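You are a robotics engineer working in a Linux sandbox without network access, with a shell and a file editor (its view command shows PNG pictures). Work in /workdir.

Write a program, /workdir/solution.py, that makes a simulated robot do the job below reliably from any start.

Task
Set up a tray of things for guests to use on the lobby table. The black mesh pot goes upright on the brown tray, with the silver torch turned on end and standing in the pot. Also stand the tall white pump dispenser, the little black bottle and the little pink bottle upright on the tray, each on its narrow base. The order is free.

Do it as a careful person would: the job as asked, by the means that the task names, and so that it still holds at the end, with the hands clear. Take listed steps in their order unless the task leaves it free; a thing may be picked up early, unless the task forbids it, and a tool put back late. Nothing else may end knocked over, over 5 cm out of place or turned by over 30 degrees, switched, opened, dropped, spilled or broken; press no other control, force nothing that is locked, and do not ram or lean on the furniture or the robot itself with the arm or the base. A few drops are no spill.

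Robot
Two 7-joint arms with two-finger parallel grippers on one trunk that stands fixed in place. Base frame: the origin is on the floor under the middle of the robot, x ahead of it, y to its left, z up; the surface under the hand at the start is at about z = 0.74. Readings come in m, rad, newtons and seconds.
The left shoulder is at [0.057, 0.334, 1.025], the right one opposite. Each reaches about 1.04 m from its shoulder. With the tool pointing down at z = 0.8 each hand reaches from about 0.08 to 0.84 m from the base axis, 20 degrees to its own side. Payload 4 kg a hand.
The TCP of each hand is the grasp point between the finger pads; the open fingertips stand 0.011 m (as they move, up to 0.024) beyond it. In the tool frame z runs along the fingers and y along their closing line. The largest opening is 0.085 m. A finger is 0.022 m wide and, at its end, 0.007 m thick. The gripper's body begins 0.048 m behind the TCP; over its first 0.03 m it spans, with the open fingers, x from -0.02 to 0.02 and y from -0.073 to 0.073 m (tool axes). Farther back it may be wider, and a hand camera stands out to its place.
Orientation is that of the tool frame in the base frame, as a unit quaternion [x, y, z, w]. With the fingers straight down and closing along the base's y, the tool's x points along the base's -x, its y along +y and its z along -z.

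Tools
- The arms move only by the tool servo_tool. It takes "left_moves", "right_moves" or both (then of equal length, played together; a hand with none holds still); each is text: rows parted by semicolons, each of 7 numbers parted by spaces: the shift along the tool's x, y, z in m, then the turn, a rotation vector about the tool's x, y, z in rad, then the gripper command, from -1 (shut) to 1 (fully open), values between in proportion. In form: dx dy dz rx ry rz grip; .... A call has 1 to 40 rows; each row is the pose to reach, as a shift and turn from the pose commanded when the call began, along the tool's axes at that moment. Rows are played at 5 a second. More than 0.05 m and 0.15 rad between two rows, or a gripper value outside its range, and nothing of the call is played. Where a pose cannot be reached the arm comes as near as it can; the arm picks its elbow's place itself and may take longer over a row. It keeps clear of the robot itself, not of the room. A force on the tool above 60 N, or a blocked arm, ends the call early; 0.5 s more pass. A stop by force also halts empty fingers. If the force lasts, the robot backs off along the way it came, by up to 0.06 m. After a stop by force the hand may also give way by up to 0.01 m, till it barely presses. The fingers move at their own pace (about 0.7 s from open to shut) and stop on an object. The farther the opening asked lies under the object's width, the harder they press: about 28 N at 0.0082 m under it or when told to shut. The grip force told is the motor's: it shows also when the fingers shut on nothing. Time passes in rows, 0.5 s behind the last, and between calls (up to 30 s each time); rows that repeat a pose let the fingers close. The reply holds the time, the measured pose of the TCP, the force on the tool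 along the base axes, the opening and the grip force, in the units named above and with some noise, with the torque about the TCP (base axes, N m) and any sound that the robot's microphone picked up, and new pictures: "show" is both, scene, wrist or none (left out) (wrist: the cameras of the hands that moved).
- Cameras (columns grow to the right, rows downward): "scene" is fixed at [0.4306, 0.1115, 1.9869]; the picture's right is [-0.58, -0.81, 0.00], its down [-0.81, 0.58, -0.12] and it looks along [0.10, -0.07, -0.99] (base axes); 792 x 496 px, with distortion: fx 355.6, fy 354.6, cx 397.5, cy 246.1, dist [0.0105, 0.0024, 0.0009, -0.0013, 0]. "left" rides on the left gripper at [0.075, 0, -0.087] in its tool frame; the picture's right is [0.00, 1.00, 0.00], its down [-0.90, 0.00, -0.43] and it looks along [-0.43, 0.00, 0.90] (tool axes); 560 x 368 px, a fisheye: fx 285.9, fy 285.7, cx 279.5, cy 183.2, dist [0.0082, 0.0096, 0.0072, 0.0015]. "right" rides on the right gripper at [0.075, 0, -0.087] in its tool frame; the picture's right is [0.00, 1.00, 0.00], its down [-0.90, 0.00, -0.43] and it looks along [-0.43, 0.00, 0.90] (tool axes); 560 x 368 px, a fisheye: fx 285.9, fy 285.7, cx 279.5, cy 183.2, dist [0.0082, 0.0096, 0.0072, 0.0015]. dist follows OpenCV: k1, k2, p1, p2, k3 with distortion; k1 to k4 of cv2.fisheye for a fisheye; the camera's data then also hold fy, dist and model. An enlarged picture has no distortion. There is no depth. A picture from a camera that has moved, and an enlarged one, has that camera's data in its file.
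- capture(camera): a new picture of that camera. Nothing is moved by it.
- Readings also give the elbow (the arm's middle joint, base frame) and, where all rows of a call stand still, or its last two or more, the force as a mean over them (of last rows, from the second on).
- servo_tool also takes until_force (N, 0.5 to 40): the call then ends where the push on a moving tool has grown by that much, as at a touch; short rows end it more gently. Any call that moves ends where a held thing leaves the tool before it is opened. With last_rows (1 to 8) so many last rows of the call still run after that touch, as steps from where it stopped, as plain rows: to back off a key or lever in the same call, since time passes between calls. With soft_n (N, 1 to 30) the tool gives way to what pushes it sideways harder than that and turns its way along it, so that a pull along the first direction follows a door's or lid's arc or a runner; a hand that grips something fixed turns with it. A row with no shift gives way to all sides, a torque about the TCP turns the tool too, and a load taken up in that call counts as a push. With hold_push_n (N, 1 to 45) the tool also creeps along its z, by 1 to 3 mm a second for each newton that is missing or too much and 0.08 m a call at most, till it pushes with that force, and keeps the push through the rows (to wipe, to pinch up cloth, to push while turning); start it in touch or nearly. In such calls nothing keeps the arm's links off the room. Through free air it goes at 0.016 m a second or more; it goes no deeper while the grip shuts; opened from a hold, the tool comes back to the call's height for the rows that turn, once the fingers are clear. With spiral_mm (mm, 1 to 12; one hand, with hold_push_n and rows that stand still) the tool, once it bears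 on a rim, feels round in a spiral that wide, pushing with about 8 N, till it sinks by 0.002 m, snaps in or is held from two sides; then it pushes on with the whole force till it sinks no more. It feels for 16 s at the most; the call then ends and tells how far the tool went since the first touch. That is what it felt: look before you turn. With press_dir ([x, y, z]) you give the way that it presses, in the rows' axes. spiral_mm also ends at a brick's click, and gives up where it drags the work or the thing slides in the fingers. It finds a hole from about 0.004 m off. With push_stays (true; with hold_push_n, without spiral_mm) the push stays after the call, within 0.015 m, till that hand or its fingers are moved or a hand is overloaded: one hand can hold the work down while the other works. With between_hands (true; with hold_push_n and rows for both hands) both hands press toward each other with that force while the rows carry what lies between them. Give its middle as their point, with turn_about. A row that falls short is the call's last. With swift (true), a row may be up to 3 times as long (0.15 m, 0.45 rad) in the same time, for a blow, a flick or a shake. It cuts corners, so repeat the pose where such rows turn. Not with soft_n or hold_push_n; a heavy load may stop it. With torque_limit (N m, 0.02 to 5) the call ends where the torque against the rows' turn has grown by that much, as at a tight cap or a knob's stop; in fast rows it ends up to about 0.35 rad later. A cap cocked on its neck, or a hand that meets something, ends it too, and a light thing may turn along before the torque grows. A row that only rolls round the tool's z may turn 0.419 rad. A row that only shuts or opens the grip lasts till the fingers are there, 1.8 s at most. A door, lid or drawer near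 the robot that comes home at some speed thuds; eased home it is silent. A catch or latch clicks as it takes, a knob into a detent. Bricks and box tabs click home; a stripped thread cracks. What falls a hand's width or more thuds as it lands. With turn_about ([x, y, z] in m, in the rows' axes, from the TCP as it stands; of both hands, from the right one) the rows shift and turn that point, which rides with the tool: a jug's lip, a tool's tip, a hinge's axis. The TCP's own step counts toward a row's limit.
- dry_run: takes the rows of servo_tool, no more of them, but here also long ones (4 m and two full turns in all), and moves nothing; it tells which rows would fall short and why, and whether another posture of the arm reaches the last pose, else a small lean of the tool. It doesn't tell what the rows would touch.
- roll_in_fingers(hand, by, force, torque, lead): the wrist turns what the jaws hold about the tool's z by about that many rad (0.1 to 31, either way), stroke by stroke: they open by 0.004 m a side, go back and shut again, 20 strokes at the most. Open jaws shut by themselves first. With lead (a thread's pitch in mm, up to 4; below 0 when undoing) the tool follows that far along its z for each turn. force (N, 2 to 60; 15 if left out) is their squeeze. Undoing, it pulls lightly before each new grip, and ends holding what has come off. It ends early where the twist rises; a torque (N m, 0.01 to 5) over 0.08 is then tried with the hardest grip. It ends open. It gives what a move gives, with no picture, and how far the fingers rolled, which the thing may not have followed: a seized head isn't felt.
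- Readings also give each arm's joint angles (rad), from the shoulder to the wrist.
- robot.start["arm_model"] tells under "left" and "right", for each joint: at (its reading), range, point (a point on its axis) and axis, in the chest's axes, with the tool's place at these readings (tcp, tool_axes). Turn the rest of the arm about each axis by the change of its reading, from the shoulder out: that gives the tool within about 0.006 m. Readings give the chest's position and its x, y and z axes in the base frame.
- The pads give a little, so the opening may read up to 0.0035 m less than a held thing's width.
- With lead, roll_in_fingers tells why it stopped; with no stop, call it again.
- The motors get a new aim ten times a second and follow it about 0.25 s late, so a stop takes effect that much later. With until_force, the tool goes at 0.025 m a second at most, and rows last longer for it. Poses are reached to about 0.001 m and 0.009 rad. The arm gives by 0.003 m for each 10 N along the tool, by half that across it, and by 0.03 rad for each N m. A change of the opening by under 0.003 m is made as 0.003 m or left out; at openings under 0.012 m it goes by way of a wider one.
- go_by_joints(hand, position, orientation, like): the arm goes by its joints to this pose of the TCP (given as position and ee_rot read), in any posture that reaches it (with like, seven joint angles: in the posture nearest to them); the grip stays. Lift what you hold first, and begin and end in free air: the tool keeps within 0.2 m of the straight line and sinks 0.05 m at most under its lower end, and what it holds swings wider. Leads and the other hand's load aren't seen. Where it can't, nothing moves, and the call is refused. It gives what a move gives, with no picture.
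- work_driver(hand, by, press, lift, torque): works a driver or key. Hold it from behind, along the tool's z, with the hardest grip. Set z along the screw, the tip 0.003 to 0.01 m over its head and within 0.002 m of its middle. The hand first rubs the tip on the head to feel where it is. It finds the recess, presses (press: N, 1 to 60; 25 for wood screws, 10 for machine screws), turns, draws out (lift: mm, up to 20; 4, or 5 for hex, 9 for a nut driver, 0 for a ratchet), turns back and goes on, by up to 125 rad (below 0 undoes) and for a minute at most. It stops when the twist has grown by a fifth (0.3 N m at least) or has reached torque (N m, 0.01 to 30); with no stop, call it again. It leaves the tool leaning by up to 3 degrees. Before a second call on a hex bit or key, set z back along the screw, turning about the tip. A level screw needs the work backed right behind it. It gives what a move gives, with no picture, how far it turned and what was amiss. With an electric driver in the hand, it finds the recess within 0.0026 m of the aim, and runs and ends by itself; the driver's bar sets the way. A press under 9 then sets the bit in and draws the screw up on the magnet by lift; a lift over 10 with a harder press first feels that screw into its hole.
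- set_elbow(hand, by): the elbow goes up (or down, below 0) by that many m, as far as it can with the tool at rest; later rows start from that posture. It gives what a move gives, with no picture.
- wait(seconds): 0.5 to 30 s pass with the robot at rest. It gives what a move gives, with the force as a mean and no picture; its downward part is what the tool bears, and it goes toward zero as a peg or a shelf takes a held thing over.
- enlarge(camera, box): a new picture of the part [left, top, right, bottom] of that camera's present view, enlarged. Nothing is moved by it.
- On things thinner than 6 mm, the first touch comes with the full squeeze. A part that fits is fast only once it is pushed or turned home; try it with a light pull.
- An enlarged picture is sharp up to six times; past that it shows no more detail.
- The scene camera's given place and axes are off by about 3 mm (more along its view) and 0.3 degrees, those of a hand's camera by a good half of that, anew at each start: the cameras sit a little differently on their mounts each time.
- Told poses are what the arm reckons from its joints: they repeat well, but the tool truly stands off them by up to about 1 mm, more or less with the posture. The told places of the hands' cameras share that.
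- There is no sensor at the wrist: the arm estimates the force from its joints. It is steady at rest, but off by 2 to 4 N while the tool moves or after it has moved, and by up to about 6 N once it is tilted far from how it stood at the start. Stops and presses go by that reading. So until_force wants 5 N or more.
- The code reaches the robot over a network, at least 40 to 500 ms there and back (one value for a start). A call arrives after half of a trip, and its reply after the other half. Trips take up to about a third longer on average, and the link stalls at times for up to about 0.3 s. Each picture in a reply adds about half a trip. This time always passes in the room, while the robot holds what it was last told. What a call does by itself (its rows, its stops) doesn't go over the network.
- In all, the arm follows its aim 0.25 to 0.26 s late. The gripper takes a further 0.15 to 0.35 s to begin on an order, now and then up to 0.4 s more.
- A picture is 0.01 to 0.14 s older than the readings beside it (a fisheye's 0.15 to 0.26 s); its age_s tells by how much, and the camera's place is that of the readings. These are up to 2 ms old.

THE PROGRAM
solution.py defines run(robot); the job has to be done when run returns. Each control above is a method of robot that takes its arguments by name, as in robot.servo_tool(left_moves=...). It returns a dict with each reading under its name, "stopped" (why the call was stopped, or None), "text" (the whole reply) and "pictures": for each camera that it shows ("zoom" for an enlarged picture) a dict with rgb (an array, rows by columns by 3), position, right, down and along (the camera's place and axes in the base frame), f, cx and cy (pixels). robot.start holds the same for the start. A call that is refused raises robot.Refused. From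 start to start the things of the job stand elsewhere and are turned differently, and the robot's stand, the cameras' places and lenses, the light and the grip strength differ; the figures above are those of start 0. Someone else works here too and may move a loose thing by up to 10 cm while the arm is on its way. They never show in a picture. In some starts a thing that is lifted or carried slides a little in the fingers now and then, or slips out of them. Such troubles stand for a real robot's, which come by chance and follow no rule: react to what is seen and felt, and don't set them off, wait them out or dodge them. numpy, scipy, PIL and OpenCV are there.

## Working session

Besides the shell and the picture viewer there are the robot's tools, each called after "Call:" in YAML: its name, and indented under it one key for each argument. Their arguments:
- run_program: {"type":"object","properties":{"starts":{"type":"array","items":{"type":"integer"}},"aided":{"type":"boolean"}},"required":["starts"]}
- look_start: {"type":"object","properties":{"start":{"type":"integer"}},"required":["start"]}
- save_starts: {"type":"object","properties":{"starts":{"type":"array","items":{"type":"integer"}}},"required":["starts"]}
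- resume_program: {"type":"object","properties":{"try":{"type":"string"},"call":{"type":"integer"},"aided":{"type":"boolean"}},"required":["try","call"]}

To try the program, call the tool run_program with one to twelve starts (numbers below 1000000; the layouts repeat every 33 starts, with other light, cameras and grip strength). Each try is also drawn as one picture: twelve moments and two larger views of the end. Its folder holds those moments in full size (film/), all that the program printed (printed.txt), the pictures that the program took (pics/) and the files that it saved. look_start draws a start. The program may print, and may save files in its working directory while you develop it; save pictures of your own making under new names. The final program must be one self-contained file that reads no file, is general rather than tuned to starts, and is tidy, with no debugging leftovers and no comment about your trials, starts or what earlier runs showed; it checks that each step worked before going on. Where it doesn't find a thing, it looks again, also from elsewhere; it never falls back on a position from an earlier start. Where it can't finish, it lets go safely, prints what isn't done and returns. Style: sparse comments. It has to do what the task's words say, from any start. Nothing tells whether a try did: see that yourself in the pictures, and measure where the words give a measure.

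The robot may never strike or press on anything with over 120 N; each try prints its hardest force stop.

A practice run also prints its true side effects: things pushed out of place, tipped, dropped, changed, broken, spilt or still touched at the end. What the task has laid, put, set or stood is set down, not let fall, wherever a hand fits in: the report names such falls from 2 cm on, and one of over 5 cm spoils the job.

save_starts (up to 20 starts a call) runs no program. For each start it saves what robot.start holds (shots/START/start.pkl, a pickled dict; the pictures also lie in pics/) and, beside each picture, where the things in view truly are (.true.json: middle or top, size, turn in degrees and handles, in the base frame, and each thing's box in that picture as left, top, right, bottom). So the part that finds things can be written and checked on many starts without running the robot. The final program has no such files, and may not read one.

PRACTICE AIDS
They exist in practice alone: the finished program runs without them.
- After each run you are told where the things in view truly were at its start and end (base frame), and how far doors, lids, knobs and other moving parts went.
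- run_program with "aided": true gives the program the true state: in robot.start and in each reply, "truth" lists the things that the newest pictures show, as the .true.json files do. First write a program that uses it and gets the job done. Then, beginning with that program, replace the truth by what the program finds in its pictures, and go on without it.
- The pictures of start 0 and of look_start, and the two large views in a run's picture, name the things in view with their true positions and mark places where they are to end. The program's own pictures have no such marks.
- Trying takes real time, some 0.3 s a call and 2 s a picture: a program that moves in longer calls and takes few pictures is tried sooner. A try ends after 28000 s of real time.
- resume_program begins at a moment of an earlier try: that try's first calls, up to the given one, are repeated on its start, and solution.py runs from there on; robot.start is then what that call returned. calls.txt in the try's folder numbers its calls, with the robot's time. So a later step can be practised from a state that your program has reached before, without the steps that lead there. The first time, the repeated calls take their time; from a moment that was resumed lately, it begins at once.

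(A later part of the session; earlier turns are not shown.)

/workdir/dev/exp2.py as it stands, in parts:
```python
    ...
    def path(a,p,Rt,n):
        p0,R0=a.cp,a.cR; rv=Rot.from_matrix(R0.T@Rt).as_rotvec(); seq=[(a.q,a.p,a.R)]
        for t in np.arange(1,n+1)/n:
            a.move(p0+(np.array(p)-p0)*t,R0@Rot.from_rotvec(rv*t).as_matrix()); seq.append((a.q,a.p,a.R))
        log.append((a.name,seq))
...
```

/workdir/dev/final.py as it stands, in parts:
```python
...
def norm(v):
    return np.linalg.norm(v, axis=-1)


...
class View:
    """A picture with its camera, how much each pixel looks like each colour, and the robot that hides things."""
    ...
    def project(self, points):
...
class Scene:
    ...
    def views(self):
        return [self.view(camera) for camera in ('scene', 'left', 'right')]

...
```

```bash
cd /workdir; cat dev/p4_arm.py dev/p5_job.py dev/logwrap.py
```

```text
# ---------------------------------------------------------------- moving

class Arm:
    def __init__(self, robot, side):
        self.robot, self.side, self.sign = robot, side, 1 if side == 'left' else -1
        self.chain = Chain(robot.start, side)
        self.grip, self.stopped = 1.0, None
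        self.read(robot.start)
        self.aim = self.p, self.R

    def read(self, reply):
        self.p = np.array(reply[f'{self.side}_position'])
        self.R = Rotation.from_quat(reply[f'{self.side}_ee_rot']).as_matrix()
        self.q = np.array(reply[f'{self.side}_joint angles'])
        self.opening = reply[f'{self.side}_opening']

    def at(self, p, R, slack):
        return norm(self.p - p) < slack and norm(turn_of(self.R.T @ R)) < 10 * slack

    def play(self, poses, **options):
        """Plays the poses as rows; tells whether the last one was reached."""
        for first in range(0, len(poses), 40):
            part, (p0, R0) = poses[first:first + 40], self.aim
            rows = '; '.join(' '.join(f'{x:.5f}' for x in (*(p - p0) @ R0, *turn_of(R0.T @ R), self.grip))
                             for p, R in part)
            reply = self.robot.servo_tool(**{f'{self.side}_moves': rows}, **options)
            self.read(reply)
            self.stopped = reply['stopped']
            if self.stopped or not self.at(*part[-1], 0.015):
                self.aim = self.p, self.R
                return False
            self.aim = part[-1]
        return True

    def follow(self, waypoints, stride=0.04, **options):
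        """Goes through the poses on straight lines, easing in and out of each."""
        poses, (p0, R0) = [], self.aim
        for p1, R1 in waypoints:
            vector = turn_of(R0.T @ R1)
            count = int(np.pi / 2 * max(norm(p1 - p0) / stride, norm(vector) / 0.13)) + 1
            for t in (1 - np.cos(np.arange(1, count + 1) * np.pi / count)) / 2:
                poses.append((p0 + (p1 - p0) * t, R0 @ turn(vector * t)))
            p0, R0 = p1, R1
        return self.play(poses + poses[-1:], **options)

    def touch_down(self, height):
        """Goes down until it meets something, expected with the TCP at that height; tells whether it did."""
        for force in (6, 9):
            p, R = self.aim
            quick = np.arange(p[2] - 0.004, height + 0.012, -0.004)
            slow = np.arange(min([p[2], *quick]) - 0.0016, height - 0.02, -0.0016)
            if self.play([(np.append(p[:2], z), R) for z in (*quick, *slow)], until_force=force):
                return False
            if self.p[2] < height + 0.008:
                break
        return True

    def set_opening(self, width):
        self.grip = 2 * width / FULL_OPENING - 1
        self.play([self.aim] * 5)

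    def go(self, p, R, posture=None):
        """Travels through free air by the joints."""
        self.rise()
        if posture is None:
            posture = self.chain.posture(p[None], R[None])[0][0]
        try:
            self.read(self.robot.go_by_joints(hand=self.side, position=p.tolist(), like=posture.tolist(),
                                              orientation=Rotation.from_matrix(R).as_quat().tolist()))
        except self.robot.Refused:
            return False
        arrived = self.at(p, R, 0.01)
        self.aim = (p, R) if arrived else (self.p, self.R)
        return arrived

    def rise(self):
        p, R = self.aim
        high = raised(self.chain, p, R)
        if high[2] > p[2] + 0.005:
            self.follow([((p + high) / 2 * UP + p * (1 - UP), R), (high, R)])

    def park(self):
        pose = lookout(self.sign)
        if not self.at(*pose, 0.01) and not self.go(*pose):
            self.follow([pose])

    def body(self):
        """The arm and hand as balls in the base frame."""
        hand = hand_balls(self.opening)
        hand[:, :3] = self.p + hand[:, :3] @ self.R.T
        column = beads(self.chain.points[1] - UP * 0.27, self.chain.points[1], 0.05, 6)
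        return np.vstack([hand, np.column_stack([self.chain.links(self.q[None])[0], Chain.LINK_RADII]), column])


# ---------------------------------------------------------------- keeping track

class Scene:
    """Where the tray and the things are, as far as the cameras have shown."""

    def __init__(self, robot, arms):
        self.robot, self.arms = robot, arms
        self.tray, self.things = None, {}
        camera = View(robot.start['pictures']['scene'], np.zeros((0, 4)), 0)
        corners = np.array(camera.project(np.array(list(product(*AREA, [TABLE])))))
        size = camera.rgb.shape[1::-1]
        self.box = [int(x) for x in (*np.clip(corners.min(1), 0, size), *np.clip(corners.max(1), 0, size))]

    def others(self, name=None):
        return [thing for thing in self.things.values() if thing.name != name]

    def view(self, camera):
        body = np.vstack([arm.body() for arm in self.arms])
        if camera == 'scene':
            return View(self.robot.enlarge(camera='scene', box=self.box)['pictures']['zoom'], body, 0.004)
        return View(self.robot.capture(camera=camera)['pictures'][camera], body, 0.002)

    def views(self):
        return [self.view(camera) for camera in ('scene', 'left', 'right')]

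    def update(self, views, held=None):
        """Checks everything against the views, and searches for what is not where it was."""
        load = [held] if held else []
        sighting = judge_tray(views, self.tray, self.others() + load) if self.tray else NOTHING
        if sighting.score < 0.55:
            sighting = best_of([sighting, search_tray(views, self.others() + load)])
        if sighting.score > 0.45:
            self.tray = sighting.thing
        if self.tray is None:
            return
        doubtful = {name: NOTHING for name in SHAPES if name not in self.things and not (held and name == held.name)}
        for name, known in list(self.things.items()):
            guesses = [known, known.reversed()] if known.lying else [known]
            sighting = best_of(judge(views, guess, self.tray, self.others(name) + load) for guess in guesses)
            if sighting.seen > 0.35 and sighting.score < known.shape.bar + 0.06:
                doubtful[name] = sighting
            elif sighting.seen > 0.35:
                self.note(sighting.thing)
        for name in sorted(doubtful, key=list(SHAPES).index):
            others = [t for t in self.others(name) if t.name not in doubtful] + load
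            sighting = best_of([doubtful.pop(name), self.find(views, name, others)])
            if sighting.score > SHAPES[name].bar:
                self.note(sighting.thing)
            else:
                self.things.pop(name, None)

    def find(self, views, name, others):
        sightings = search(views, name, self.tray, others, lying=name == 'torch')
        if name != 'bell' and best_of(sightings).score < SHAPES[name].bar + 0.12:
            sightings += search(views, name, self.tray, others, lying=name != 'torch')
            if name == 'torch' and 'pot' in self.things and self.things['pot'].upright:
                sightings.append(judge(views, Thing(name, self.things['pot'].base, UP), self.tray, others, 0.03))
        return best_of(sightings)

    def note(self, thing):
        """Takes a new sighting, unless it only blurs a better one."""
        known = self.things.get(thing.name)
        if known is None or thing.doubt < 1.3 * known.doubt or thing.distance(known) > 0.012:
            self.things[thing.name] = thing

    def survey(self):
        """Looks with both arms out of the way and, while anything is missing, from over the table too."""
        for arm in self.arms:
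            arm.park()
        views = self.views()
        self.update(views)
        for (x, tilt), arm in product([(0.58, 0.6), (0.4, 0.1)], self.arms):
            if self.tray and len(self.things) == len(SHAPES):
                break
            if arm.go(np.array([x, arm.sign * 0.17, 1.13]), leaning(heading(0.0), tilt)):
                views.append(self.view(arm.side))
                self.update(views)
            arm.park()

    def in_place(self, name):
        thing = self.things.get(name)
        if thing is None or thing.lying:
            return False
        if name == 'torch':
            return self.in_place('pot') and norm((thing.base - self.things['pot'].base)[:2]) < POT_WALL
        return self.tray.inset(thing.base) > thing.radius + 0.004

    def waiting(self):
        return [name for name in ORDER if not self.in_place(name)]

    def spots(self, thing, staging):
        """Where the thing may be stood, with the cost of each spot."""
        if staging:
            return table_spots(thing, self.tray, self.others(thing.name))
        if thing.name != 'torch':
            return tray_spots(thing.name, self.tray, self.others(thing.name), self.waiting())
        if not self.in_place('pot'):
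            raise Setback('the pot is not on the tray')
        return self.things['pot'].base[None] + UP * POT_FLOOR, np.zeros(1)


# ---------------------------------------------------------------- the job

ORDER = ['pot', 'torch', 'pump', 'black', 'pink']
TRIES_EACH = 6


class Setback(Exception):
    """A step did not work; the job goes on after a new look."""


class Transfer:
    """Takes one thing and stands it in its place or, if staging, on the table for a better grip."""

    def __init__(self, scene, name, grasp, staging):
        self.scene, self.name, self.grasp, self.staging = scene, name, grasp, staging
        self.arm, self.thing = grasp.arm, scene.things[name]
        self.held = self.thing.to_tool(grasp.p, grasp.R)
        self.trail = []

    def planner(self, bold):
        return Planner(self.arm, self.scene.tray, self.scene.others(self.name), bold)

    def load(self):
        return self.held.from_tool(*self.arm.aim)

    def run(self):
        self.take()
        del self.scene.things[self.name]
        self.trail = [self.arm.aim]
        try:
            self.set_down(self.carry())
        except (Setback, self.scene.robot.Refused):
            self.put_back()
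            raise
        finally:
            self.let_go()

    def aim_anew(self):
        """Looks again, and fits the grasp to where the thing is now seen."""
        self.scene.update(self.scene.views())
        seen = self.scene.things.get(self.name)
        if seen is None or seen.distance(self.thing) > 0.03:
            raise Setback('it is no longer where it was')
        R = align(self.thing.axis, seen.axis) @ self.grasp.R
        p = seen.base - R @ self.held.base
        if self.planner(True).rate_ends(seen, p[None], R[None], jaw_opening(seen, self.grasp.bold))[0][0] > 50:
            raise Setback('the way to it is not free')
        return p, R

    def take(self):
        arm, p, R = self.arm, self.grasp.p, self.grasp.R
        reach, posture = standoff(self.thing), self.grasp.posture[None]
        high = raised(arm.chain, p - R[:, 2] * reach, R)
        for at in (p - R[:, 2] * reach, high):
            posture = arm.chain.solve(posture, at[None], R[None], 8)[0]
        if not arm.go(high, R, posture[0]):
            raise Setback('the arm cannot get over it')
        arm.set_opening(jaw_opening(self.thing, self.grasp.bold))
        p, R = self.aim_anew()
        if not arm.follow([(p - R[:, 2] * reach, R)]):
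            raise Setback('the arm was held up')
        p, R = self.aim_anew()
        try:
            if not arm.follow([(p - R[:, 2] * reach, R), (p, R)], 0.02):
                raise Setback('the arm was held up')
            sighting = self.scene.view(arm.side).fit_resting(self.load(), self.scene.tray, 0.014)
            if sighting.score < 0.2 or norm(sighting.thing.middle - self.load().middle) > 0.013:
                raise Setback('it is not between the fingers')
            arm.set_opening(0)
            if not self.gripped():
                raise Setback('the fingers did not close on it')
        except Setback:
            self.let_go()
            raise

    def gripped(self):
        return self.arm.opening > 0.0025 and abs(self.arm.opening - self.held.shape.width) < 0.005

    def carry(self):
        """Brings the thing over its spot; gives the tool's height for standing it there."""
        view = self.scene.view(self.arm.side)
        region = view.region(self.load())
        for attempt in range(3):
            spots = self.scene.spots(self.load(), self.staging)
            path = (self.planner(False).plan_carry(self.held, *spots) or self.planner(True).plan_carry(self.held, *spots)
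                    or attempt == 0 and [self.arm.aim, *self.grasp.way[1:]])
            if not path:
                break
            for pose in self.legs(path):
                arrived = self.arm.follow([pose], 0.03)
                self.trail.append(self.arm.aim)
                if not self.gripped():
                    raise Setback('it slipped out of the grip')
                before, view = view, self.scene.view(self.arm.side)
                if not view.same_as(before, region):
                    raise Setback('it slid in the fingers')
                if not arrived:
                    raise Setback('the arm was held up')
            self.scene.update(self.scene.views(), self.load())
            if self.spot_is_good(*path[-1]):
                return path[-1][0][2]
        raise Setback('there is no way to its place')

    def legs(self, path):
        """Stops along the path, close together near the tray's rim, which a thing that has slid would catch."""
        yield path[1]
        for (p0, R0), (p1, R1) in zip(path[1:3], path[2:4]):
            vector, done = turn_of(R0.T @ R1), 0
            travel = norm(p1 + R1 @ self.held.base - p0 - R0 @ self.held.base) + 1e-6
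            while done < 1:
                load = self.load()
                free = max(abs(self.scene.tray.inset(load.base)) - load.radius + 0.012, 3 * (load.lowest - CARRY))
                parts = max(travel / np.clip(free, 0.03, 0.12), norm(vector) / 0.45)
                done = 1 if (1 - done) * parts < 1.1 else done + 1 / parts
                yield p0 + (p1 - p0) * done, R0 @ turn(vector * done)

    def spot_is_good(self, p, R):
        scene, placed = self.scene, self.held.from_tool(p, R)
        others, inset = scene.others(), scene.tray.inset(placed.base)
        if self.name == 'torch' and not self.staging:
            return norm((scene.spots(placed, False)[0][0] - placed.base)[:2]) < 0.004
        return ((-inset if self.staging else inset) > placed.radius + 0.016
                and room(placed.base[None], others)[0] > placed.radius + 0.006)

    def set_down(self, height):
        touched = self.arm.touch_down(height)
        if not self.gripped():
            raise Setback('it slipped out of the grip')
        if not touched or self.name == 'torch' and self.arm.p[2] > height + 0.04:
            raise Setback('it did not come down where it should')
        self.scene.things[self.name] = rest(self.name, self.load().middle, UP, self.scene.tray)

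    def put_back(self):
        """Sets down what is still in the fingers, at the last place on its way that is level and free."""
        arm, way = self.arm, []
        if arm.opening < 0.0025:
            return
        for pose in [arm.aim] + self.trail[:0:-1]:
            if not way or norm(pose[0] - way[-1][0]) > 0.003:
                way.append(pose)
            load = self.held.from_tool(*pose)
            if (self.thing.upright and load.lowest < CARRY + 0.01
                    and abs(self.scene.tray.inset(load.base)) > load.radius + 0.02):
                break
        if len(way) > 1:
            arm.follow([(p + UP * 0.03, R) for p, R in way], 0.025)
        load = self.load()
        arm.touch_down(arm.aim[0][2] - load.lowest + self.scene.tray.floor(load.middle))

    def let_go(self):
        """Opens the fingers and draws the hand off, straight back if that way is free."""
        arm, opening = self.arm, jaw_opening(self.thing, self.grasp.bold)
        arm.set_opening(opening)
        p, R = arm.aim
        ends = [p + unit(UP * lift - R[:, 2]) * standoff(self.thing) for lift in (0, 0.5, 1.5)]
        gaps = [self.planner(True).tool_gap(np.linspace(p, end, 5)[1:], R[None], hand_balls(opening)).min()
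                for end in ends]
        arm.follow([(ends[np.argmax(np.minimum(gaps, 0.002))], R)], 0.025)
        arm.rise()


def plan_transfer(scene, names):
    """The first transfer that can be made: directly if possible, else with tighter gaps, else by way of the table."""
    for staging, name, bold in product((False, True), names, (False, True)):
        thing = scene.things.get(name)
        if thing is None or name == 'torch' and not scene.in_place('pot'):
            continue
        spots = scene.spots(thing, staging)
        grasps = [grasp for arm in scene.arms
                  for grasp in Planner(arm, scene.tray, scene.others(name), bold).plan_grasps(thing, *spots)]
        if grasps:
            return Transfer(scene, name, min(grasps, key=lambda grasp: grasp.cost), staging)
    return None


def run(robot):
    scene = Scene(robot, [Arm(robot, side) for side in ('left', 'right')])
    tries = dict.fromkeys(ORDER, 0)
    scene.survey()
    while scene.tray and scene.waiting():
        transfer = plan_transfer(scene, sorted((n for n in scene.waiting() if tries[n] < TRIES_EACH),
                                               key=lambda n: tries[n] // 3))
        if transfer is None:
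            break
        tries[transfer.name] += 1
        try:
            transfer.run()
        except (Setback, robot.Refused) as trouble:
            print(f'Setback with {SHAPES[transfer.name].title}: {trouble}.')
        scene.survey()
    undone = [SHAPES[name].title for name in (scene.waiting() if scene.tray else ORDER)]
    print(f'Not in place: {", ".join(undone)}.' if undone else 'The tray is set.')


# ---- dev logging
import pickle, time, traceback
NAMES={'pen pot':'pot','torch':'torch','hand gel pump bottle':'pump','shoe spray bottle':'black','lotion bottle':'pink','desk bell':'bell'}
np.set_printoptions(precision=3,suppress=True,linewidth=200)
class _L: txt=None; pk=None; T={}; n=0; scene=None; tr=None; clock=0; call=0
def say(*a): print(f'[{_L.call} {_L.clock:.0f}s]',*a,file=_L.txt,flush=True)
class _Robot:
    def __init__(s,r): s.r=r; s.start=r.start; s.Refused=r.Refused; s.take(r.start)
    def take(s,rep):
        _L.clock=rep.get('clock',0)
        for t in rep.get('truth') or []:
            if 'size' in t: _L.T[t['name']]=t
    def __getattr__(s,k):
        def f(**kw):
            _L.call+=1
            try: rep=getattr(s.r,k)(**kw)
            except s.Refused as e: say('REFUSED',k,e); raise
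            s.take(rep)
            if rep.get('stopped'): say('  stop:',rep['stopped'][:110])
            if 'heard' in rep.get('text','').lower() or 'sound' in rep.get('text','').lower(): say('  sound:',[l for l in rep['text'].split('\n') if 'sound' in l.lower() or 'heard' in l.lower()])
            return rep
        return f
def _true(n): return next((t for k,t in _L.T.items() if NAMES.get(k)==n),None)
def _err(t):
    x=_true(t.name)
    return f"e{norm(t.middle[:2]-x['centre'][:2])*1000:.0f}" if x else ''
def _wrap(cls,name,after=None,before=None):
    old=getattr(cls,name)
    def f(s,*a,**k):
        if before: before(s,*a,**k)
        r=old(s,*a,**k)
        if after: after(s,r,*a,**k)
        return r
    setattr(cls,name,f)
def _view(s,v,cam):
    _L.n+=1; v.number=_L.n; tr=_L.tr
    pickle.dump(dict(n=_L.n,call=_L.call,cam=cam,pic=v.picture,balls=v.robot_balls,error=v.error,truth=dict(_L.T),
        things={k:(t.base,t.axis,t.doubt) for k,t in s.things.items()},tray=s.tray and (s.tray.centre,s.tray.yaw),
        load=tr and (tr.name,tr.load().base,tr.load().axis),arms={a.side:(a.p,a.R,a.q,a.opening) for a in s.arms}),_L.pk); _L.pk.flush()
_wrap(Scene,'view',_view)
_sc={}
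_j0=judge; _jt0=judge_tray; _s0=search
def judge(views,thing,*a,**k):
    r=_j0(views,thing,*a,**k); o=_sc.get(thing.name)
    if o is None or r.score>o.score: _sc[thing.name]=r
    return r
def judge_tray(*a):
    r=_jt0(*a); o=_sc.get('tray')
    if o is None or r.score>o.score: _sc['tray']=r
    return r
def search(views,name,*a,**k):
    _sc['?'+name]=None; return _s0(views,name,*a,**k)
def _upd(s,r,views,held=None):
    o=f'  look#{views[-1].number}'
    if s.tray:
        x=_L.T.get('guest room tray'); o+=f" tray {_sc['tray'].score:.2f}"+(f" e{norm(s.tray.centre-x['centre'][:2])*1000:.0f}" if x else '')
    for n in SHAPES:
        if held and n==held.name: continue
        t=s.things.get(n); c=_sc.get(n,NOTHING)
        o+=f" |{n}{'?'*('?'+n in _sc)} {c.score:.2f}"+(f'({c.seen:.1f})' if c.seen<.9 else '')+(' '+_err(t)+'L'*int(t.lying) if t else ' MISSING')
    say(o)
_wrap(Scene,'update',_upd,lambda *a,**k:_sc.clear())
def _start(s):
    _L.tr=s; g=s.grasp; say(s.name.upper(),s.arm.side,f'cost {g.cost:.1f} tilt {np.degrees(np.arccos(-g.R[:,2]@s.thing.axis)):.0f} cam {np.sign(g.R[:,0]@s.thing.axis):.0f}','bold'*g.bold,'staging'*s.staging,s.thing.base,s.thing.axis)
_wrap(Transfer,'run',None,_start)
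def _rel():
    tr=_L.tr; x=_true(tr.name)
    return f" rel {((np.array(x['centre'])-tr.arm.p)@tr.arm.R*1000).round()} tilt {x['tilt']} foot {x['foot_top_z'][0]}" if x else ''
def _same(s,r,earlier,region):
    def edges(view):
        light=np.log(blur(view.rgb.mean(2),1.2)+20); gx,gy=cv2.Sobel(light,-1,1,0)/8,cv2.Sobel(light,-1,0,1)/8
        return gy/np.sqrt(gx*gx+gy*gy+.012**2)
    then,now=unit(edges(earlier)[region]),edges(s); c=np.array([then@unit(np.roll(now,k,0)[region]) for k in range(-10,11)])
    say(f'   leg#{s.number} {r} {c.max():.2f}@{c.argmax()-10} op {_L.tr.arm.opening}'+_rel())
_wrap(View,'same_as',_same)
_wrap(Arm,'touch_down',lambda s,r,h: say(f'   touch {r} dz {(s.p[2]-h)*1000:.0f} op {s.opening}'))
_wrap(Transfer,'take',lambda s,r: say(f'   shut op {s.arm.opening}'+_rel()))
_wrap(Transfer,'put_back',None,lambda s: say('   PUT BACK op',s.arm.opening))
_wrap(Setback,'__init__',None,lambda s,m: say('SETBACK',m))
_run=run
def run(robot):
    _L.txt=open('log.txt','w'); _L.pk=open('views.pkl','wb'); _L.T={}; _L.n=0; _L.call=0; _L.tr=None; t0=time.time()
    pickle.dump({k:v for k,v in robot.start.items() if k!='truth'},_L.pk)
    try: _run(_Robot(robot))
    except Exception: say(traceback.format_exc()); raise
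    finally: say(f'real {time.time()-t0:.0f}s cpu {time.process_time():.0f}s', {NAMES.get(k,k[-4:]):(t['tilt'],t['foot_top_z'][0]) for k,t in _L.T.items() if k in NAMES}); _L.txt.close(); _L.pk.close()
```

Call:
run_program:
  starts: [200,201]
  aided: true

```text
start 200: the program ran to its end; ended at 308 s after 191 calls; force stops 0; side effects: none; picture: runs/011_start200/film.png
truly, at the start (base frame, m): pen pot middle [0.554, 0.253, 0.789], turned -56.0 degrees; guest room tray middle [0.585, -0.024, 0.75], turned -88.0 degrees; torch middle [0.38, 0.197, 0.762], turned 70.0 degrees; hand gel pump bottle middle [0.811, -0.026, 0.825], turned 31.0 degrees; shoe spray bottle middle [0.5, -0.339, 0.787], turned -111.0 degrees; lotion bottle middle [0.426, -0.2, 0.787], turned 100.0 degrees
truly, at the end (base frame, m): pen pot middle [0.617, 0.048, 0.793], turned -70.0 degrees; guest room tray middle [0.585, -0.024, 0.75], turned -88.0 degrees; torch middle [0.613, 0.051, 0.83], turned -81.0 degrees; dryer stand middle [5.012, 1.306, 0.631], turned -90.0 degrees; hand gel pump bottle middle [0.63, -0.117, 0.829], turned 42.0 degrees; shoe spray bottle middle [0.526, -0.04, 0.791], turned -50.0 degrees; lotion bottle middle [0.53, -0.136, 0.791], turned 76.0 degrees
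truly, parts that move: hand gel pump slides from 0 (shut) to 14 (open) mm: -0 at the start, -0 to -0 on the way, -0 at the end
Not in place: the torch.

start 201: the program ran to its end; ended at 404 s after 189 calls; force stops 0; side effects: none; picture: runs/011_start201/film.png
truly, at the start (base frame, m): pen pot middle [0.5, 0.293, 0.789], turned 158.0 degrees; guest room tray middle [0.552, 0.044, 0.75], turned -179.0 degrees; torch middle [0.296, -0.002, 0.762], turned 49.0 degrees; hand gel pump bottle middle [0.809, 0.211, 0.825], turned 14.0 degrees; shoe spray bottle middle [0.49, -0.189, 0.787], turned 103.0 degrees; lotion bottle middle [0.329, -0.136, 0.787], turned 60.0 degrees; hand gel pump middle [0.811, 0.202, 0.934], slid to -0.0 (shut 0.0, open 0.014); desk bell middle [0.726, -0.26, 0.771], turned -90.0 degrees
truly, at the end (base frame, m): pen pot middle [0.49, 0.081, 0.793], turned 123.0 degrees; guest room tray middle [0.552, 0.044, 0.75], turned -179.0 degrees; torch middle [0.485, 0.08, 0.83], turned -99.0 degrees; dryer stand middle [4.962, 1.358, 0.631], turned -90.0 degrees; hand gel pump bottle middle [0.645, 0.068, 0.829], turned -22.0 degrees; shoe spray bottle middle [0.539, -0.016, 0.791], turned 104.0 degrees; lotion bottle middle [0.442, -0.017, 0.791], turned 84.0 degrees
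truly, parts that move: hand gel pump slides from 0 (shut) to 14 (open) mm: -0 at the start, -0 to -0 on the way, -0 at the end
Not in place: the torch.
```

```bash
cd /workdir; cat runs/011_start200/log.txt; cat runs/011_start201/log.txt; ls -la runs/011_start200
```

```text
[5 0s]   look#3 tray 0.81 e1 |pump? 0.72 e3 |black? 0.75 e1 |pink? 0.78 e0 |torch? 0.80 e0L |pot? 0.63 e4 |bell? 0.71 
[5 0s] POT left cost 0.8 tilt 15 cam 1   [0.554 0.257 0.74 ] [0. 0. 1.]
[10 0s]   look#6 tray 0.78 e5 |pump 0.66 e4 |black 0.76 e1 |pink 0.77 e4 |torch 0.75 e0L |pot 0.64 e4 |bell 0.72 
[14 0s]   look#9 tray 0.77 e6 |pump 0.72 e4 |black 0.76 e1 |pink 0.78 e4 |torch 0.74 e0L |pot 0.68 e2 |bell 0.71 
[17 41s]    shut op 0.0061 rel [-8. 37. 40.] tilt 1 foot 0.74
[20 0s]    leg#12 True 0.86@0 op 0.0061 rel [-8. 37. 40.] tilt 1 foot 0.786
[22 0s]    leg#13 True 0.51@2 op 0.0061 rel [-6. 38. 40.] tilt 4 foot 0.785
[24 0s]    leg#14 True 0.93@0 op 0.0061 rel [-6. 37. 40.] tilt 4 foot 0.785
[26 0s]    leg#15 True 0.95@0 op 0.0061 rel [-7. 37. 41.] tilt 3 foot 0.785
[28 0s]    leg#16 True 0.95@0 op 0.0061 rel [-7. 37. 40.] tilt 4 foot 0.785
[30 0s]    leg#17 True 0.95@0 op 0.0061 rel [-7. 38. 40.] tilt 4 foot 0.784
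[32 0s]    leg#18 True 0.96@0 op 0.0061 rel [-7. 38. 40.] tilt 3 foot 0.785
[35 0s]   look#21 tray 0.73 e5 |pump 0.73 e3 |black 0.75 e2 |pink 0.78 e4 |torch 0.73 e4L |bell 0.70 
[36 55s]   stop: stopped in row 16 (left hand): the force on the tool changed by as much as was asked; the commanded pose now l
[36 55s]    touch True dz 2 op 0.0054
[43 0s]   look#24 tray 0.79 e3 |pump 0.74 e3 |black 0.76 e0 |pink 0.79 e1 |torch 0.79 e0L |pot 0.61 e7 |bell 0.71 e3
[43 0s] TORCH left cost 4.1 tilt 80 cam 1   [0.407 0.276 0.764] [-0.324 -0.944 -0.06 ]
[48 0s]   look#27 tray 0.79 e5 |pump 0.74 e3 |black 0.76 e1 |pink 0.76 e4 |torch 0.81 e2L |pot 0.63 e4 |bell 0.69 e3
[52 0s]   look#30 tray 0.80 e7 |pump 0.73 e4 |black 0.76 e1 |pink 0.76 e4 |torch 0.73 e3L |pot 0.59 e4 |bell 0.69 e3
[55 91s]    shut op 0.0299 rel [-33.   1.  15.] tilt 0 foot 0.74
[58 0s]    leg#33 True 0.97@0 op 0.0299 rel [-33.  -0.  15.] tilt 0 foot 0.811
[60 0s]    leg#34 True 0.65@0 op 0.0299 rel [-33.   0.  15.] tilt 26 foot 0.842
[62 0s]    leg#35 True 0.62@0 op 0.0296 rel [-33.   0.  14.] tilt 47 foot 0.88
[64 0s]    leg#36 True 0.76@0 op 0.0296 rel [-33.   1.  15.] tilt 72 foot 0.864
[66 0s]    leg#37 True 0.72@0 op 0.0296 rel [-33.   0.  15.] tilt 93 foot 0.867
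[69 0s]   look#40 tray 0.73 e6 |pump 0.69 e1 |black 0.76 e1 |pink 0.77 e1 |pot 0.60(0.9) e4 |bell 0.72 e1
[70 110s]   stop: stopped in row 40 (left hand): the force on the tool changed by as much as was asked; the commanded pose now l
[70 110s]    touch True dz -3 op 0.0296
[77 0s]   look#43 tray 0.80 e3 |pump 0.73 e1 |black 0.76 e0 |pink 0.79 e1 |torch? 0.49(0.4) MISSING |pot 0.63 e1 |bell 0.70 e2
[79 0s]   look#44 tray 0.78 e2 |pump 0.70 e2 |black 0.78 e0 |pink 0.73 e1 |torch? 0.55(0.5) e6 |pot 0.56 e2 |bell 0.73 e3
[80 142s] PUMP right cost 0.9 tilt 70 cam 1   [ 0.813 -0.026  0.74 ] [0. 0. 1.]
[85 0s]   look#47 tray 0.81 e3 |pump 0.75 e0 |black 0.75 e0 |pink 0.77 e1 |torch? 0.53(0.4) e6 |pot 0.62 e2 |bell 0.67 e3
[89 0s]   look#50 tray 0.75 e4 |pump 0.70 e1 |black 0.70 e0 |pink 0.78 e1 |torch? 0.54(0.4) e6 |pot 0.63 e2 |bell 0.68 e3
[92 162s]    shut op 0.0571 rel [-28.   0.  10.] tilt 0 foot 0.74
[95 0s]    leg#53 True 0.97@0 op 0.0571 rel [-28.   0.  10.] tilt 0 foot 0.785
[97 0s]    leg#54 True 0.91@0 op 0.0571 rel [-28.  -0.  10.] tilt 0 foot 0.786
[99 0s]    leg#55 True 0.96@0 op 0.0571 rel [-28.   1.  10.] tilt 0 foot 0.785
[101 0s]    leg#56 True 0.96@0 op 0.0571 rel [-28.   0.  11.] tilt 0 foot 0.785
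[103 0s]    leg#57 True 0.97@0 op 0.0571 rel [-27.   0.  10.] tilt 0 foot 0.786
[105 0s]    leg#58 True 0.98@0 op 0.0571 rel [-28.  -0.  10.] tilt 0 foot 0.786
[108 0s]   look#61 tray 0.71 e4 |black 0.70 e0 |pink 0.79 e1 |torch? 0.48(0.4) MISSING |pot 0.64 e3 |bell 0.70 e4
[109 177s]   stop: stopped in row 19 (right hand): the force on the tool changed by as much as was asked; the commanded pose now 
[109 177s]    touch True dz 0 op 0.0571
[116 0s]   look#64 tray 0.77 e3 |pump 0.73 e0 |black 0.76 e0 |pink 0.79 e1 |torch? 0.46(0.7) MISSING |pot 0.56 e3 |bell 0.71 e3
[118 0s]   look#65 tray 0.76 e2 |pump 0.77 e2 |black 0.78 e0 |pink 0.74 e1 |torch? 0.52(0.7) e7 |pot 0.55 e2 |bell 0.73 e3
[119 213s] BLACK right cost 1.1 tilt 40 cam 1   [ 0.5   -0.339  0.74 ] [0. 0. 1.]
[124 0s]   look#68 tray 0.78 e7 |pump 0.72 e2 |black 0.72 e1 |pink 0.77 e2 |torch? 0.52(0.3) e177 |pot 0.63 e2 |bell 0.69 e2
[128 0s]   look#71 tray 0.77 e3 |pump 0.70(0.8) e2 |black 0.77 e0 |pink 0.75 e2 |torch 0.00(0.0) e177 |pot 0.55 e2 |bell 0.71 e2
[131 239s]    shut op 0.0313 rel [-6.  0.  8.] tilt 0 foot 0.74
[134 0s]    leg#74 True 0.98@0 op 0.0313 rel [-6.  0.  7.] tilt 0 foot 0.786
[136 0s]    leg#75 True 0.96@0 op 0.0313 rel [-6.  0.  7.] tilt 0 foot 0.786
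[138 0s]    leg#76 True 0.97@0 op 0.0313 rel [-6.  0.  8.] tilt 0 foot 0.786
[140 0s]    leg#77 True 0.97@0 op 0.0313 rel [-6.  0.  7.] tilt 0 foot 0.786
[142 0s]    leg#78 True 0.96@0 op 0.0313 rel [-6.  0.  7.] tilt 0 foot 0.786
[144 0s]    leg#79 True 0.97@0 op 0.0313 rel [-6.  0.  8.] tilt 0 foot 0.786
[146 0s]    leg#80 True 0.96@0 op 0.0313 rel [-6.  0.  7.] tilt 0 foot 0.786
[148 0s]    leg#81 True 0.95@0 op 0.0313 rel [-6.  1.  7.] tilt 0 foot 0.787
[151 0s]   look#84 tray 0.74 e2 |pump 0.70(0.8) e2 |pink 0.76 e2 |torch 0.00(0.0) e177 |pot 0.58 e1 |bell 0.68 e2
[152 256s]   stop: stopped in row 20 (right hand): the force on the tool changed by as much as was asked; the commanded pose now 
[152 256s]    touch True dz -0 op 0.0313
[159 0s]   look#87 tray 0.75 e3 |pump 0.71(0.9) e3 |black 0.67 e1 |pink 0.79 e1 |torch 0.30(0.0) e177 |pot 0.56 e1 |bell 0.70 e2
[159 0s] PINK right cost 1.6 tilt 40 cam 1   [ 0.426 -0.199  0.74 ] [0. 0. 1.]
[164 0s]   look#90 tray 0.76 e3 |pump 0.71(0.9) e1 |black 0.69 e1 |pink 0.78 e1 |torch 0.00(0.0) e177 |pot 0.58 e1 |bell 0.69 e3
[168 0s]   look#93 tray 0.74 e3 |pump 0.69(0.8) e1 |black 0.65 e2 |pink 0.77 e1 |torch 0.00(0.0) e177 |pot 0.57 e1 |bell 0.69 e3
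[171 287s]    shut op 0.0313 rel [-6. -0.  7.] tilt 0 foot 0.74
[174 0s]    leg#96 True 0.98@0 op 0.0313 rel [-6.  0.  7.] tilt 0 foot 0.786
[176 0s]    leg#97 True 0.96@0 op 0.0313 rel [-7.  0.  8.] tilt 1 foot 0.786
[178 0s]    leg#98 True 0.97@0 op 0.0313 rel [-6.  0.  7.] tilt 0 foot 0.786
[180 0s]    leg#99 True 0.96@0 op 0.0313 rel [-7. -0.  7.] tilt 0 foot 0.786
[183 0s]   look#102 tray 0.73 e3 |pump 0.68(0.8) e1 |black 0.70 e1 |torch 0.29(0.0) e177 |pot 0.58 e1 |bell 0.71 e2
[184 298s]   stop: stopped in row 19 (right hand): the force on the tool changed by as much as was asked; the commanded pose now 
[184 298s]    touch True dz 0 op 0.0313
[191 0s]   look#105 tray 0.72 e3 |pump 0.71(0.8) e4 |black 0.66 e1 |pink 0.76 e1 |torch? 0.54(0.5) e175 |pot 0.56 e3 |bell 0.71 e2
[191 0s] real 1177s cpu 47s {'pot': (0, 0.744), 'torch': (93, 0.745), 'pump': (0, 0.744), 'black': (0, 0.744), 'pink': (0, 0.744), 'bell': (0, 0.74)}
[6 0s]   look#3 tray 0.75 e4 |pump? 0.75 e6 |black? 0.77 e2 |pink? 0.75 e5 |torch? 0.78 e3L |pot? 0.65 e2 |bell? 0.69 e2
[6 0s] POT left cost 0.8 tilt 15 cam 1   [0.5   0.291 0.74 ] [0. 0. 1.]
[11 0s]   look#6 tray 0.76 e2 |pump 0.76 e6 |black 0.75 e2 |pink 0.71 e2 |torch 0.71 e3L |pot 0.61 e2 |bell 0.69 e2
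[15 0s]   look#9 tray 0.74 e6 |pump 0.75 e3 |black 0.75 e2 |pink 0.71 e2 |torch 0.74 e5L |pot 0.63 e2 |bell 0.70 e2
[18 49s]    shut op 0.0059 rel [ -9. -38.  40.] tilt 1 foot 0.74
[21 0s]    leg#12 True 0.93@0 op 0.0059 rel [ -9. -38.  41.] tilt 1 foot 0.785
[23 0s]    leg#13 True 0.90@0 op 0.0059 rel [-10. -38.  41.] tilt 1 foot 0.785
[25 0s]    leg#14 True 0.94@0 op 0.0059 rel [ -9. -38.  40.] tilt 1 foot 0.786
[27 0s]    leg#15 True 0.93@0 op 0.0059 rel [ -9. -37.  39.] tilt 1 foot 0.785
[29 0s]    leg#16 True 0.91@0 op 0.0059 rel [ -9. -37.  40.] tilt 1 foot 0.785
[31 0s]    leg#17 True 0.87@0 op 0.0059 rel [-10. -38.  41.] tilt 1 foot 0.785
[34 0s]   look#20 tray 0.67 e5 |pump 0.73 e3 |black 0.77 e6 |pink 0.68 e2 |torch 0.78 e5L |bell 0.68 e2
[35 69s]   stop: stopped in row 20 (left hand): the force on the tool changed by as much as was asked; the commanded pose now l
[35 69s]    touch True dz 0 op 0.0059
[42 0s]   look#23 tray 0.75 e4 |pump 0.74 e5 |black 0.76 e2 |pink 0.74 e6 |torch 0.77 e3L |pot 0.62 e2 |bell 0.68 e2
[42 0s] TORCH left cost 3.9 tilt 80 cam 1   [0.349 0.06  0.764] [-0.632 -0.773 -0.06 ]
[47 0s]   look#26 tray 0.75 e3 |pump 0.73 e5 |black 0.77 e1 |pink 0.67 e2 |torch 0.77 e3L |pot 0.63 e5 |bell 0.68 e3
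[51 0s]   look#29 tray 0.74 e4 |pump 0.73 e5 |black 0.76 e1 |pink 0.58 e2 |torch 0.73 e2L |pot 0.60 e5 |bell 0.67 e2
[54 112s]    shut op 0.03 rel [-36.   1.  16.] tilt 0 foot 0.74
[57 0s]    leg#32 True 0.87@0 op 0.03 rel [-36.   1.  16.] tilt 0 foot 0.81
[59 0s]    leg#33 True 0.51@1 op 0.03 rel [-36.   1.  16.] tilt 24 foot 0.837
[61 0s]    leg#34 True 0.78@0 op 0.03 rel [-36.   1.  15.] tilt 47 foot 0.877
[63 0s]    leg#35 True 0.58@0 op 0.03 rel [-36.   2.  16.] tilt 72 foot 0.861
[65 0s]    leg#36 True 0.70@1 op 0.03 rel [-36.   1.  16.] tilt 94 foot 0.864
[68 0s]   look#39 tray 0.70 e4 |pump 0.74 e5 |black 0.78 e2 |pink 0.73 e3 |pot 0.59(0.9) e5 |bell 0.71 e1
[69 136s]   stop: stopped in row 38 (left hand): the force on the tool changed by as much as was asked; the commanded pose now l
[69 136s]    touch True dz -1 op 0.0296
[76 0s]   look#42 tray 0.73 e3 |pump 0.74 e5 |black 0.77 e2 |pink 0.74 e6 |torch? 0.47(0.4) MISSING |pot 0.67(0.9) e2 |bell 0.69 e2
[78 0s]   look#43 tray 0.73 e2 |pump 0.76 e5 |black 0.78 e5 |pink 0.74 e6 |torch? 0.47(0.4) MISSING |pot 0.58 e3 |bell 0.68 e3
[81 0s]   look#44 tray 0.74 e1 |pump 0.75 e4 |black 0.75 e4 |pink 0.74 e6 |torch? 0.47(0.4) MISSING |pot 0.58 e2 |bell 0.67 e3
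[84 0s]   look#45 tray 0.73 e2 |pump 0.75 e4 |black 0.75 e5 |pink 0.76 e8 |torch? 0.55(0.4) e11 |pot 0.58 e3 |bell 0.67 e3
[85 216s] PUMP left cost 0.9 tilt 70 cam 1   [0.812 0.21  0.74 ] [0. 0. 1.]
[90 0s]   look#48 tray 0.74 e3 |pump 0.76 e2 |black 0.76 e5 |pink 0.72 e8 |torch? 0.46(0.4) MISSING |pot 0.63(0.9) e3 |bell 0.68 e3
[94 0s]   look#51 tray 0.74 e2 |pump 0.69 e1 |black 0.76 e5 |pink 0.71 e8 |torch? 0.47(0.4) MISSING |pot 0.56 e3 |bell 0.66 e3
[97 242s]    shut op 0.0573 rel [-27.   1.   9.] tilt 0 foot 0.74
[100 0s]    leg#54 True 0.94@0 op 0.0573 rel [-28.   2.  10.] tilt 0 foot 0.785
[102 0s]    leg#55 True 0.76@0 op 0.0573 rel [-28.   1.  10.] tilt 1 foot 0.785
[104 0s]    leg#56 True 0.93@0 op 0.0573 rel [-27.   1.  10.] tilt 0 foot 0.786
[106 0s]    leg#57 True 0.93@0 op 0.0573 rel [-27.   1.  10.] tilt 0 foot 0.786
[108 0s]    leg#58 True 0.93@0 op 0.0573 rel [-27.   1.  10.] tilt 0 foot 0.786
[110 0s]    leg#59 True 0.95@0 op 0.0573 rel [-28.   1.  10.] tilt 0 foot 0.786
[113 0s]   look#62 tray 0.69 e2 |black 0.79 e5 |pink 0.72 e8 |torch? 0.47(0.4) MISSING |pot 0.56 e3 |bell 0.70 e3
[114 264s]   stop: stopped in row 19 (left hand): the force on the tool changed by as much as was asked; the commanded pose now l
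[114 264s]    touch True dz 0 op 0.0573
[121 0s]   look#65 tray 0.75 e2 |pump 0.75 e1 |black 0.76 e5 |pink 0.74 e8 |torch? 0.52(0.2) e168 |pot 0.59 e3 |bell 0.67 e3
[121 0s] BLACK right cost 1.2 tilt 20 cam 1   [ 0.491 -0.194  0.74 ] [0. 0. 1.]
[126 0s]   look#68 tray 0.76 e2 |pump 0.71 e1 |black 0.71 e5 |pink 0.79 e4 |torch 0.00(0.0) e168 |pot 0.58 e3 |bell 0.67 e3
[130 0s]   look#71 tray 0.74 e3 |pump 0.71 e1 |black 0.82 e1 |pink 0.70 e5 |torch 0.00(0.0) e168 |pot 0.58 e3 |bell 0.67 e3
[133 304s]    shut op 0.0314 rel [-3.  0.  9.] tilt 0 foot 0.74
[136 0s]    leg#74 True 0.96@0 op 0.0314 rel [-3. -1.  9.] tilt 0 foot 0.785
[138 0s]    leg#75 True 0.95@0 op 0.0311 rel [-3. -1.  9.] tilt 0 foot 0.785
[140 0s]    leg#76 True 0.95@0 op 0.0311 rel [-3. -1.  9.] tilt 0 foot 0.785
[142 0s]    leg#77 True 0.93@0 op 0.0311 rel [-3. -0.  9.] tilt 0 foot 0.785
[144 0s]    leg#78 True 0.96@0 op 0.0311 rel [-3. -1.  9.] tilt 0 foot 0.785
[147 0s]   look#81 tray 0.72 e2 |pump 0.70 e1 |pink 0.75 e7 |torch 0.00(0.0) e168 |pot 0.56 e2 |bell 0.66 e3
[148 322s]   stop: stopped in row 19 (right hand): the force on the tool changed by as much as was asked; the commanded pose now 
[148 322s]    touch True dz 0 op 0.0311
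[155 0s]   look#84 tray 0.73 e2 |pump 0.72 e1 |black 0.68 e0 |pink 0.75 e5 |torch 0.00(0.0) e168 |pot 0.59 e2 |bell 0.67 e2
[155 0s] PINK left cost 1.3 tilt 20 cam 1   [ 0.328 -0.141  0.74 ] [0. 0. 1.]
[160 0s]   look#87 tray 0.73 e2 |pump 0.74(0.8) e1 |black 0.72 e1 |pink 0.76 e3 |torch 0.00(0.0) e168 |pot 0.57 e2 |bell 0.67 e3
[164 0s]   look#90 tray 0.70 e4 |pump 0.74(0.8) e1 |black 0.69 e1 |pink 0.75 e2 |torch 0.00(0.0) e168 |pot 0.58 e2 |bell 0.66 e3
[167 364s]    shut op 0.0314 rel [-3. -1.  9.] tilt 0 foot 0.74
[170 0s]    leg#93 True 0.95@0 op 0.0314 rel [-3. -1. 10.] tilt 0 foot 0.785
[172 0s]    leg#94 True 0.90@0 op 0.0314 rel [-3. -1.  9.] tilt 0 foot 0.785
[174 0s]    leg#95 True 0.95@0 op 0.0314 rel [-3. -1. 10.] tilt 0 foot 0.786
[176 0s]    leg#96 True 0.95@0 op 0.0314 rel [-3. -1. 10.] tilt 0 foot 0.786
[178 0s]    leg#97 True 0.96@0 op 0.0314 rel [-3. -0. 10.] tilt 0 foot 0.786
[181 0s]   look#100 tray 0.70 e2 |pump 0.74(0.8) e1 |black 0.72 e3 |torch 0.00(0.0) e168 |pot 0.56 e0 |bell 0.66 e3
[182 382s]   stop: stopped in row 18 (left hand): the force on the tool changed by as much as was asked; the commanded pose now l
[182 382s]    touch True dz 0 op 0.0314
[189 0s]   look#103 tray 0.68 e2 |pump 0.72 e1 |black 0.68 e3 |pink 0.73 e2 |torch 0.00(0.0) e168 |pot 0.58 e0 |bell 0.67 e2
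[189 0s] real 1404s cpu 49s {'pot': (0, 0.744), 'torch': (93, 0.745), 'pump': (0, 0.744), 'black': (0, 0.744), 'pink': (0, 0.744), 'bell': (0, 0.74)}
total 79888
drwxr-xr-x  4 agent agent     4096 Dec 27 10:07 .
drwxr-xr-x 39 agent agent     4096 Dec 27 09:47 ..
-rw-r--r--  1 agent agent     3933 Jan  1  1970 calls.txt
drwxr-xr-x  2 agent agent     4096 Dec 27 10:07 film
-rw-r--r--  1 agent agent  1667718 Jan  1  1970 film.png
-rw-r--r--  1 agent agent     6814 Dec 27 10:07 log.txt
drwxr-xr-x  2 agent agent    12288 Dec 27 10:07 pics
-rw-r--r--  1 agent agent       25 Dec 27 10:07 printed.txt
-rw-r--r--  1 agent agent    68716 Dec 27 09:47 solution.py
-rw-r--r--  1 agent agent 80016291 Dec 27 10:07 views.pkl
```

View /workdir/runs/011_start200/film.png

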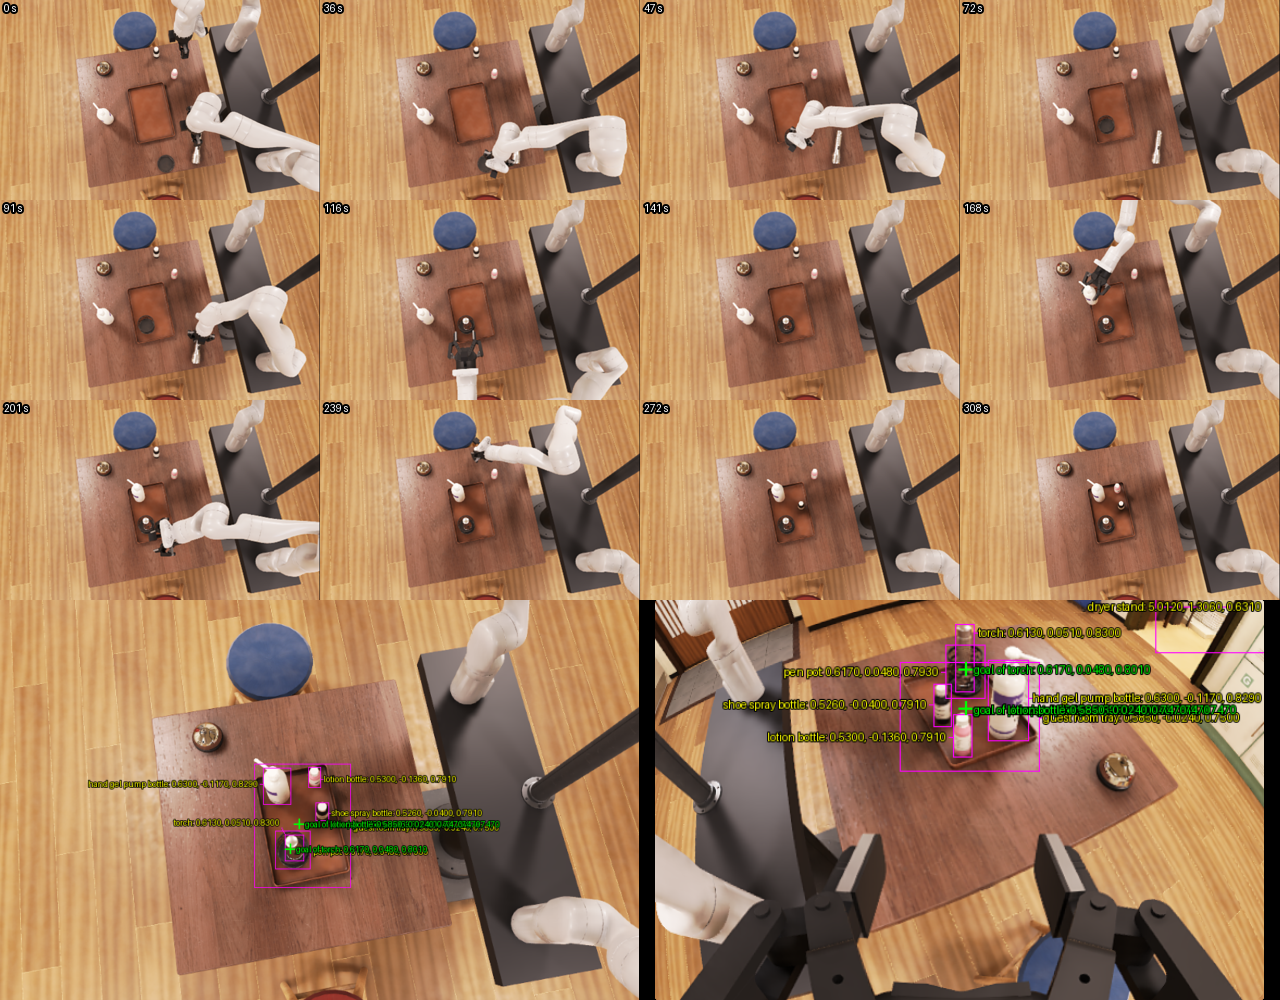

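```bash
cd /workdir; cat dev/vlib.py; cat > dev/vp.py <<'E'
import pickle,sys
sys.path.insert(0,'/workdir/dev')
import numpy as np, cv2
def load(run):
    f=open(f'/workdir/runs/{run}/views.pkl','rb'); start=pickle.load(f); out={}
    while True:
        try: d=pickle.load(f)
        except Exception: break
        out[d['n']]=d
    return start,out
E
python3 - <<'E'
import sys; sys.path.insert(0,'dev')
from vp import *
import final as S
rows=[]
for run,ns in (('011_start200',[41,42,43,44,62,63,64,103,104,105]),('011_start201',[40,41,42,43,44,45,63,64,65,103])):
    st,V=load(run); tiles=[]
    for n in ns:
        d=V[n]; v=S.View(d['pic'],d['balls'],d['error']); c=np.array(d['truth']['torch']['centre'])
        u,w=v.project(c[None]); r=int(0.13*v.focal/np.linalg.norm(c-v.eye))
        im=cv2.getRectSubPix(d['pic']['rgb'],(2*r,2*r),(float(u[0]),float(w[0]))); im=cv2.resize(im,(300,300),interpolation=cv2.INTER_CUBIC)
        cv2.putText(im,f"{n} {d['cam']}",(4,16),0,.5,(255,255,0),1); tiles.append(im)
    rows+= [np.hstack(tiles[:5]),np.hstack(tiles[5:])]
cv2.imwrite('v/a.png',np.vstack(rows)[...,::-1])
E
```

```text
import sys,time,pickle,glob,json
for f in ('p1_core','p2_vision','p3_plan','p4_arm'): exec(open(f'/workdir/dev/{f}.py').read())
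np.set_printoptions(precision=3,suppress=True,linewidth=200)
NAMES={'pen pot':'pot','torch':'torch','hand gel pump bottle':'pump','shoe spray bottle':'black','lotion bottle':'pink','desk bell':'bell'}
class FakeRobot:
    def __init__(s,st): s.start=st
def true_things(T):
    out={}
    for k,n in NAMES.items():
        t=T.get(k)
        if not t or 'size' not in t: continue
        c=np.array(t['centre']); L=0.171 if n=='pump' else SHAPES[n].outline[-1][0]
        if n=='torch' and t['tilt']<20:
            a=-heading(np.radians(t['yaw'])); a[2]=-0.052; a=unit(a); out[n]=Thing(n,c-[0,0,.0045]-a*.0835,a)
        else: out[n]=Thing(n,c-UP*L/2,UP)
    t=T['guest room tray']; return Tray(t['centre'],np.radians(t['yaw'])),out
def balls_of(st,arms=None):
    out=[]
    for n in ('left','right'):
        a=Arm(FakeRobot(st),n)
        if arms: a.p,a.R,a.q,a.opening=arms[n]
        out.append(a.body())
    return np.vstack(out)
def draw(im,view,thing,col=(0,255,0),k=1):
    p=view.pattern(thing)
    if len(p.edges)==0: return
    for u,v in zip(*view.project(p.edges)): cv2.circle(im,(int(round((u+.5)*k-.5)),int(round((v+.5)*k-.5))),1,col,-1)
```

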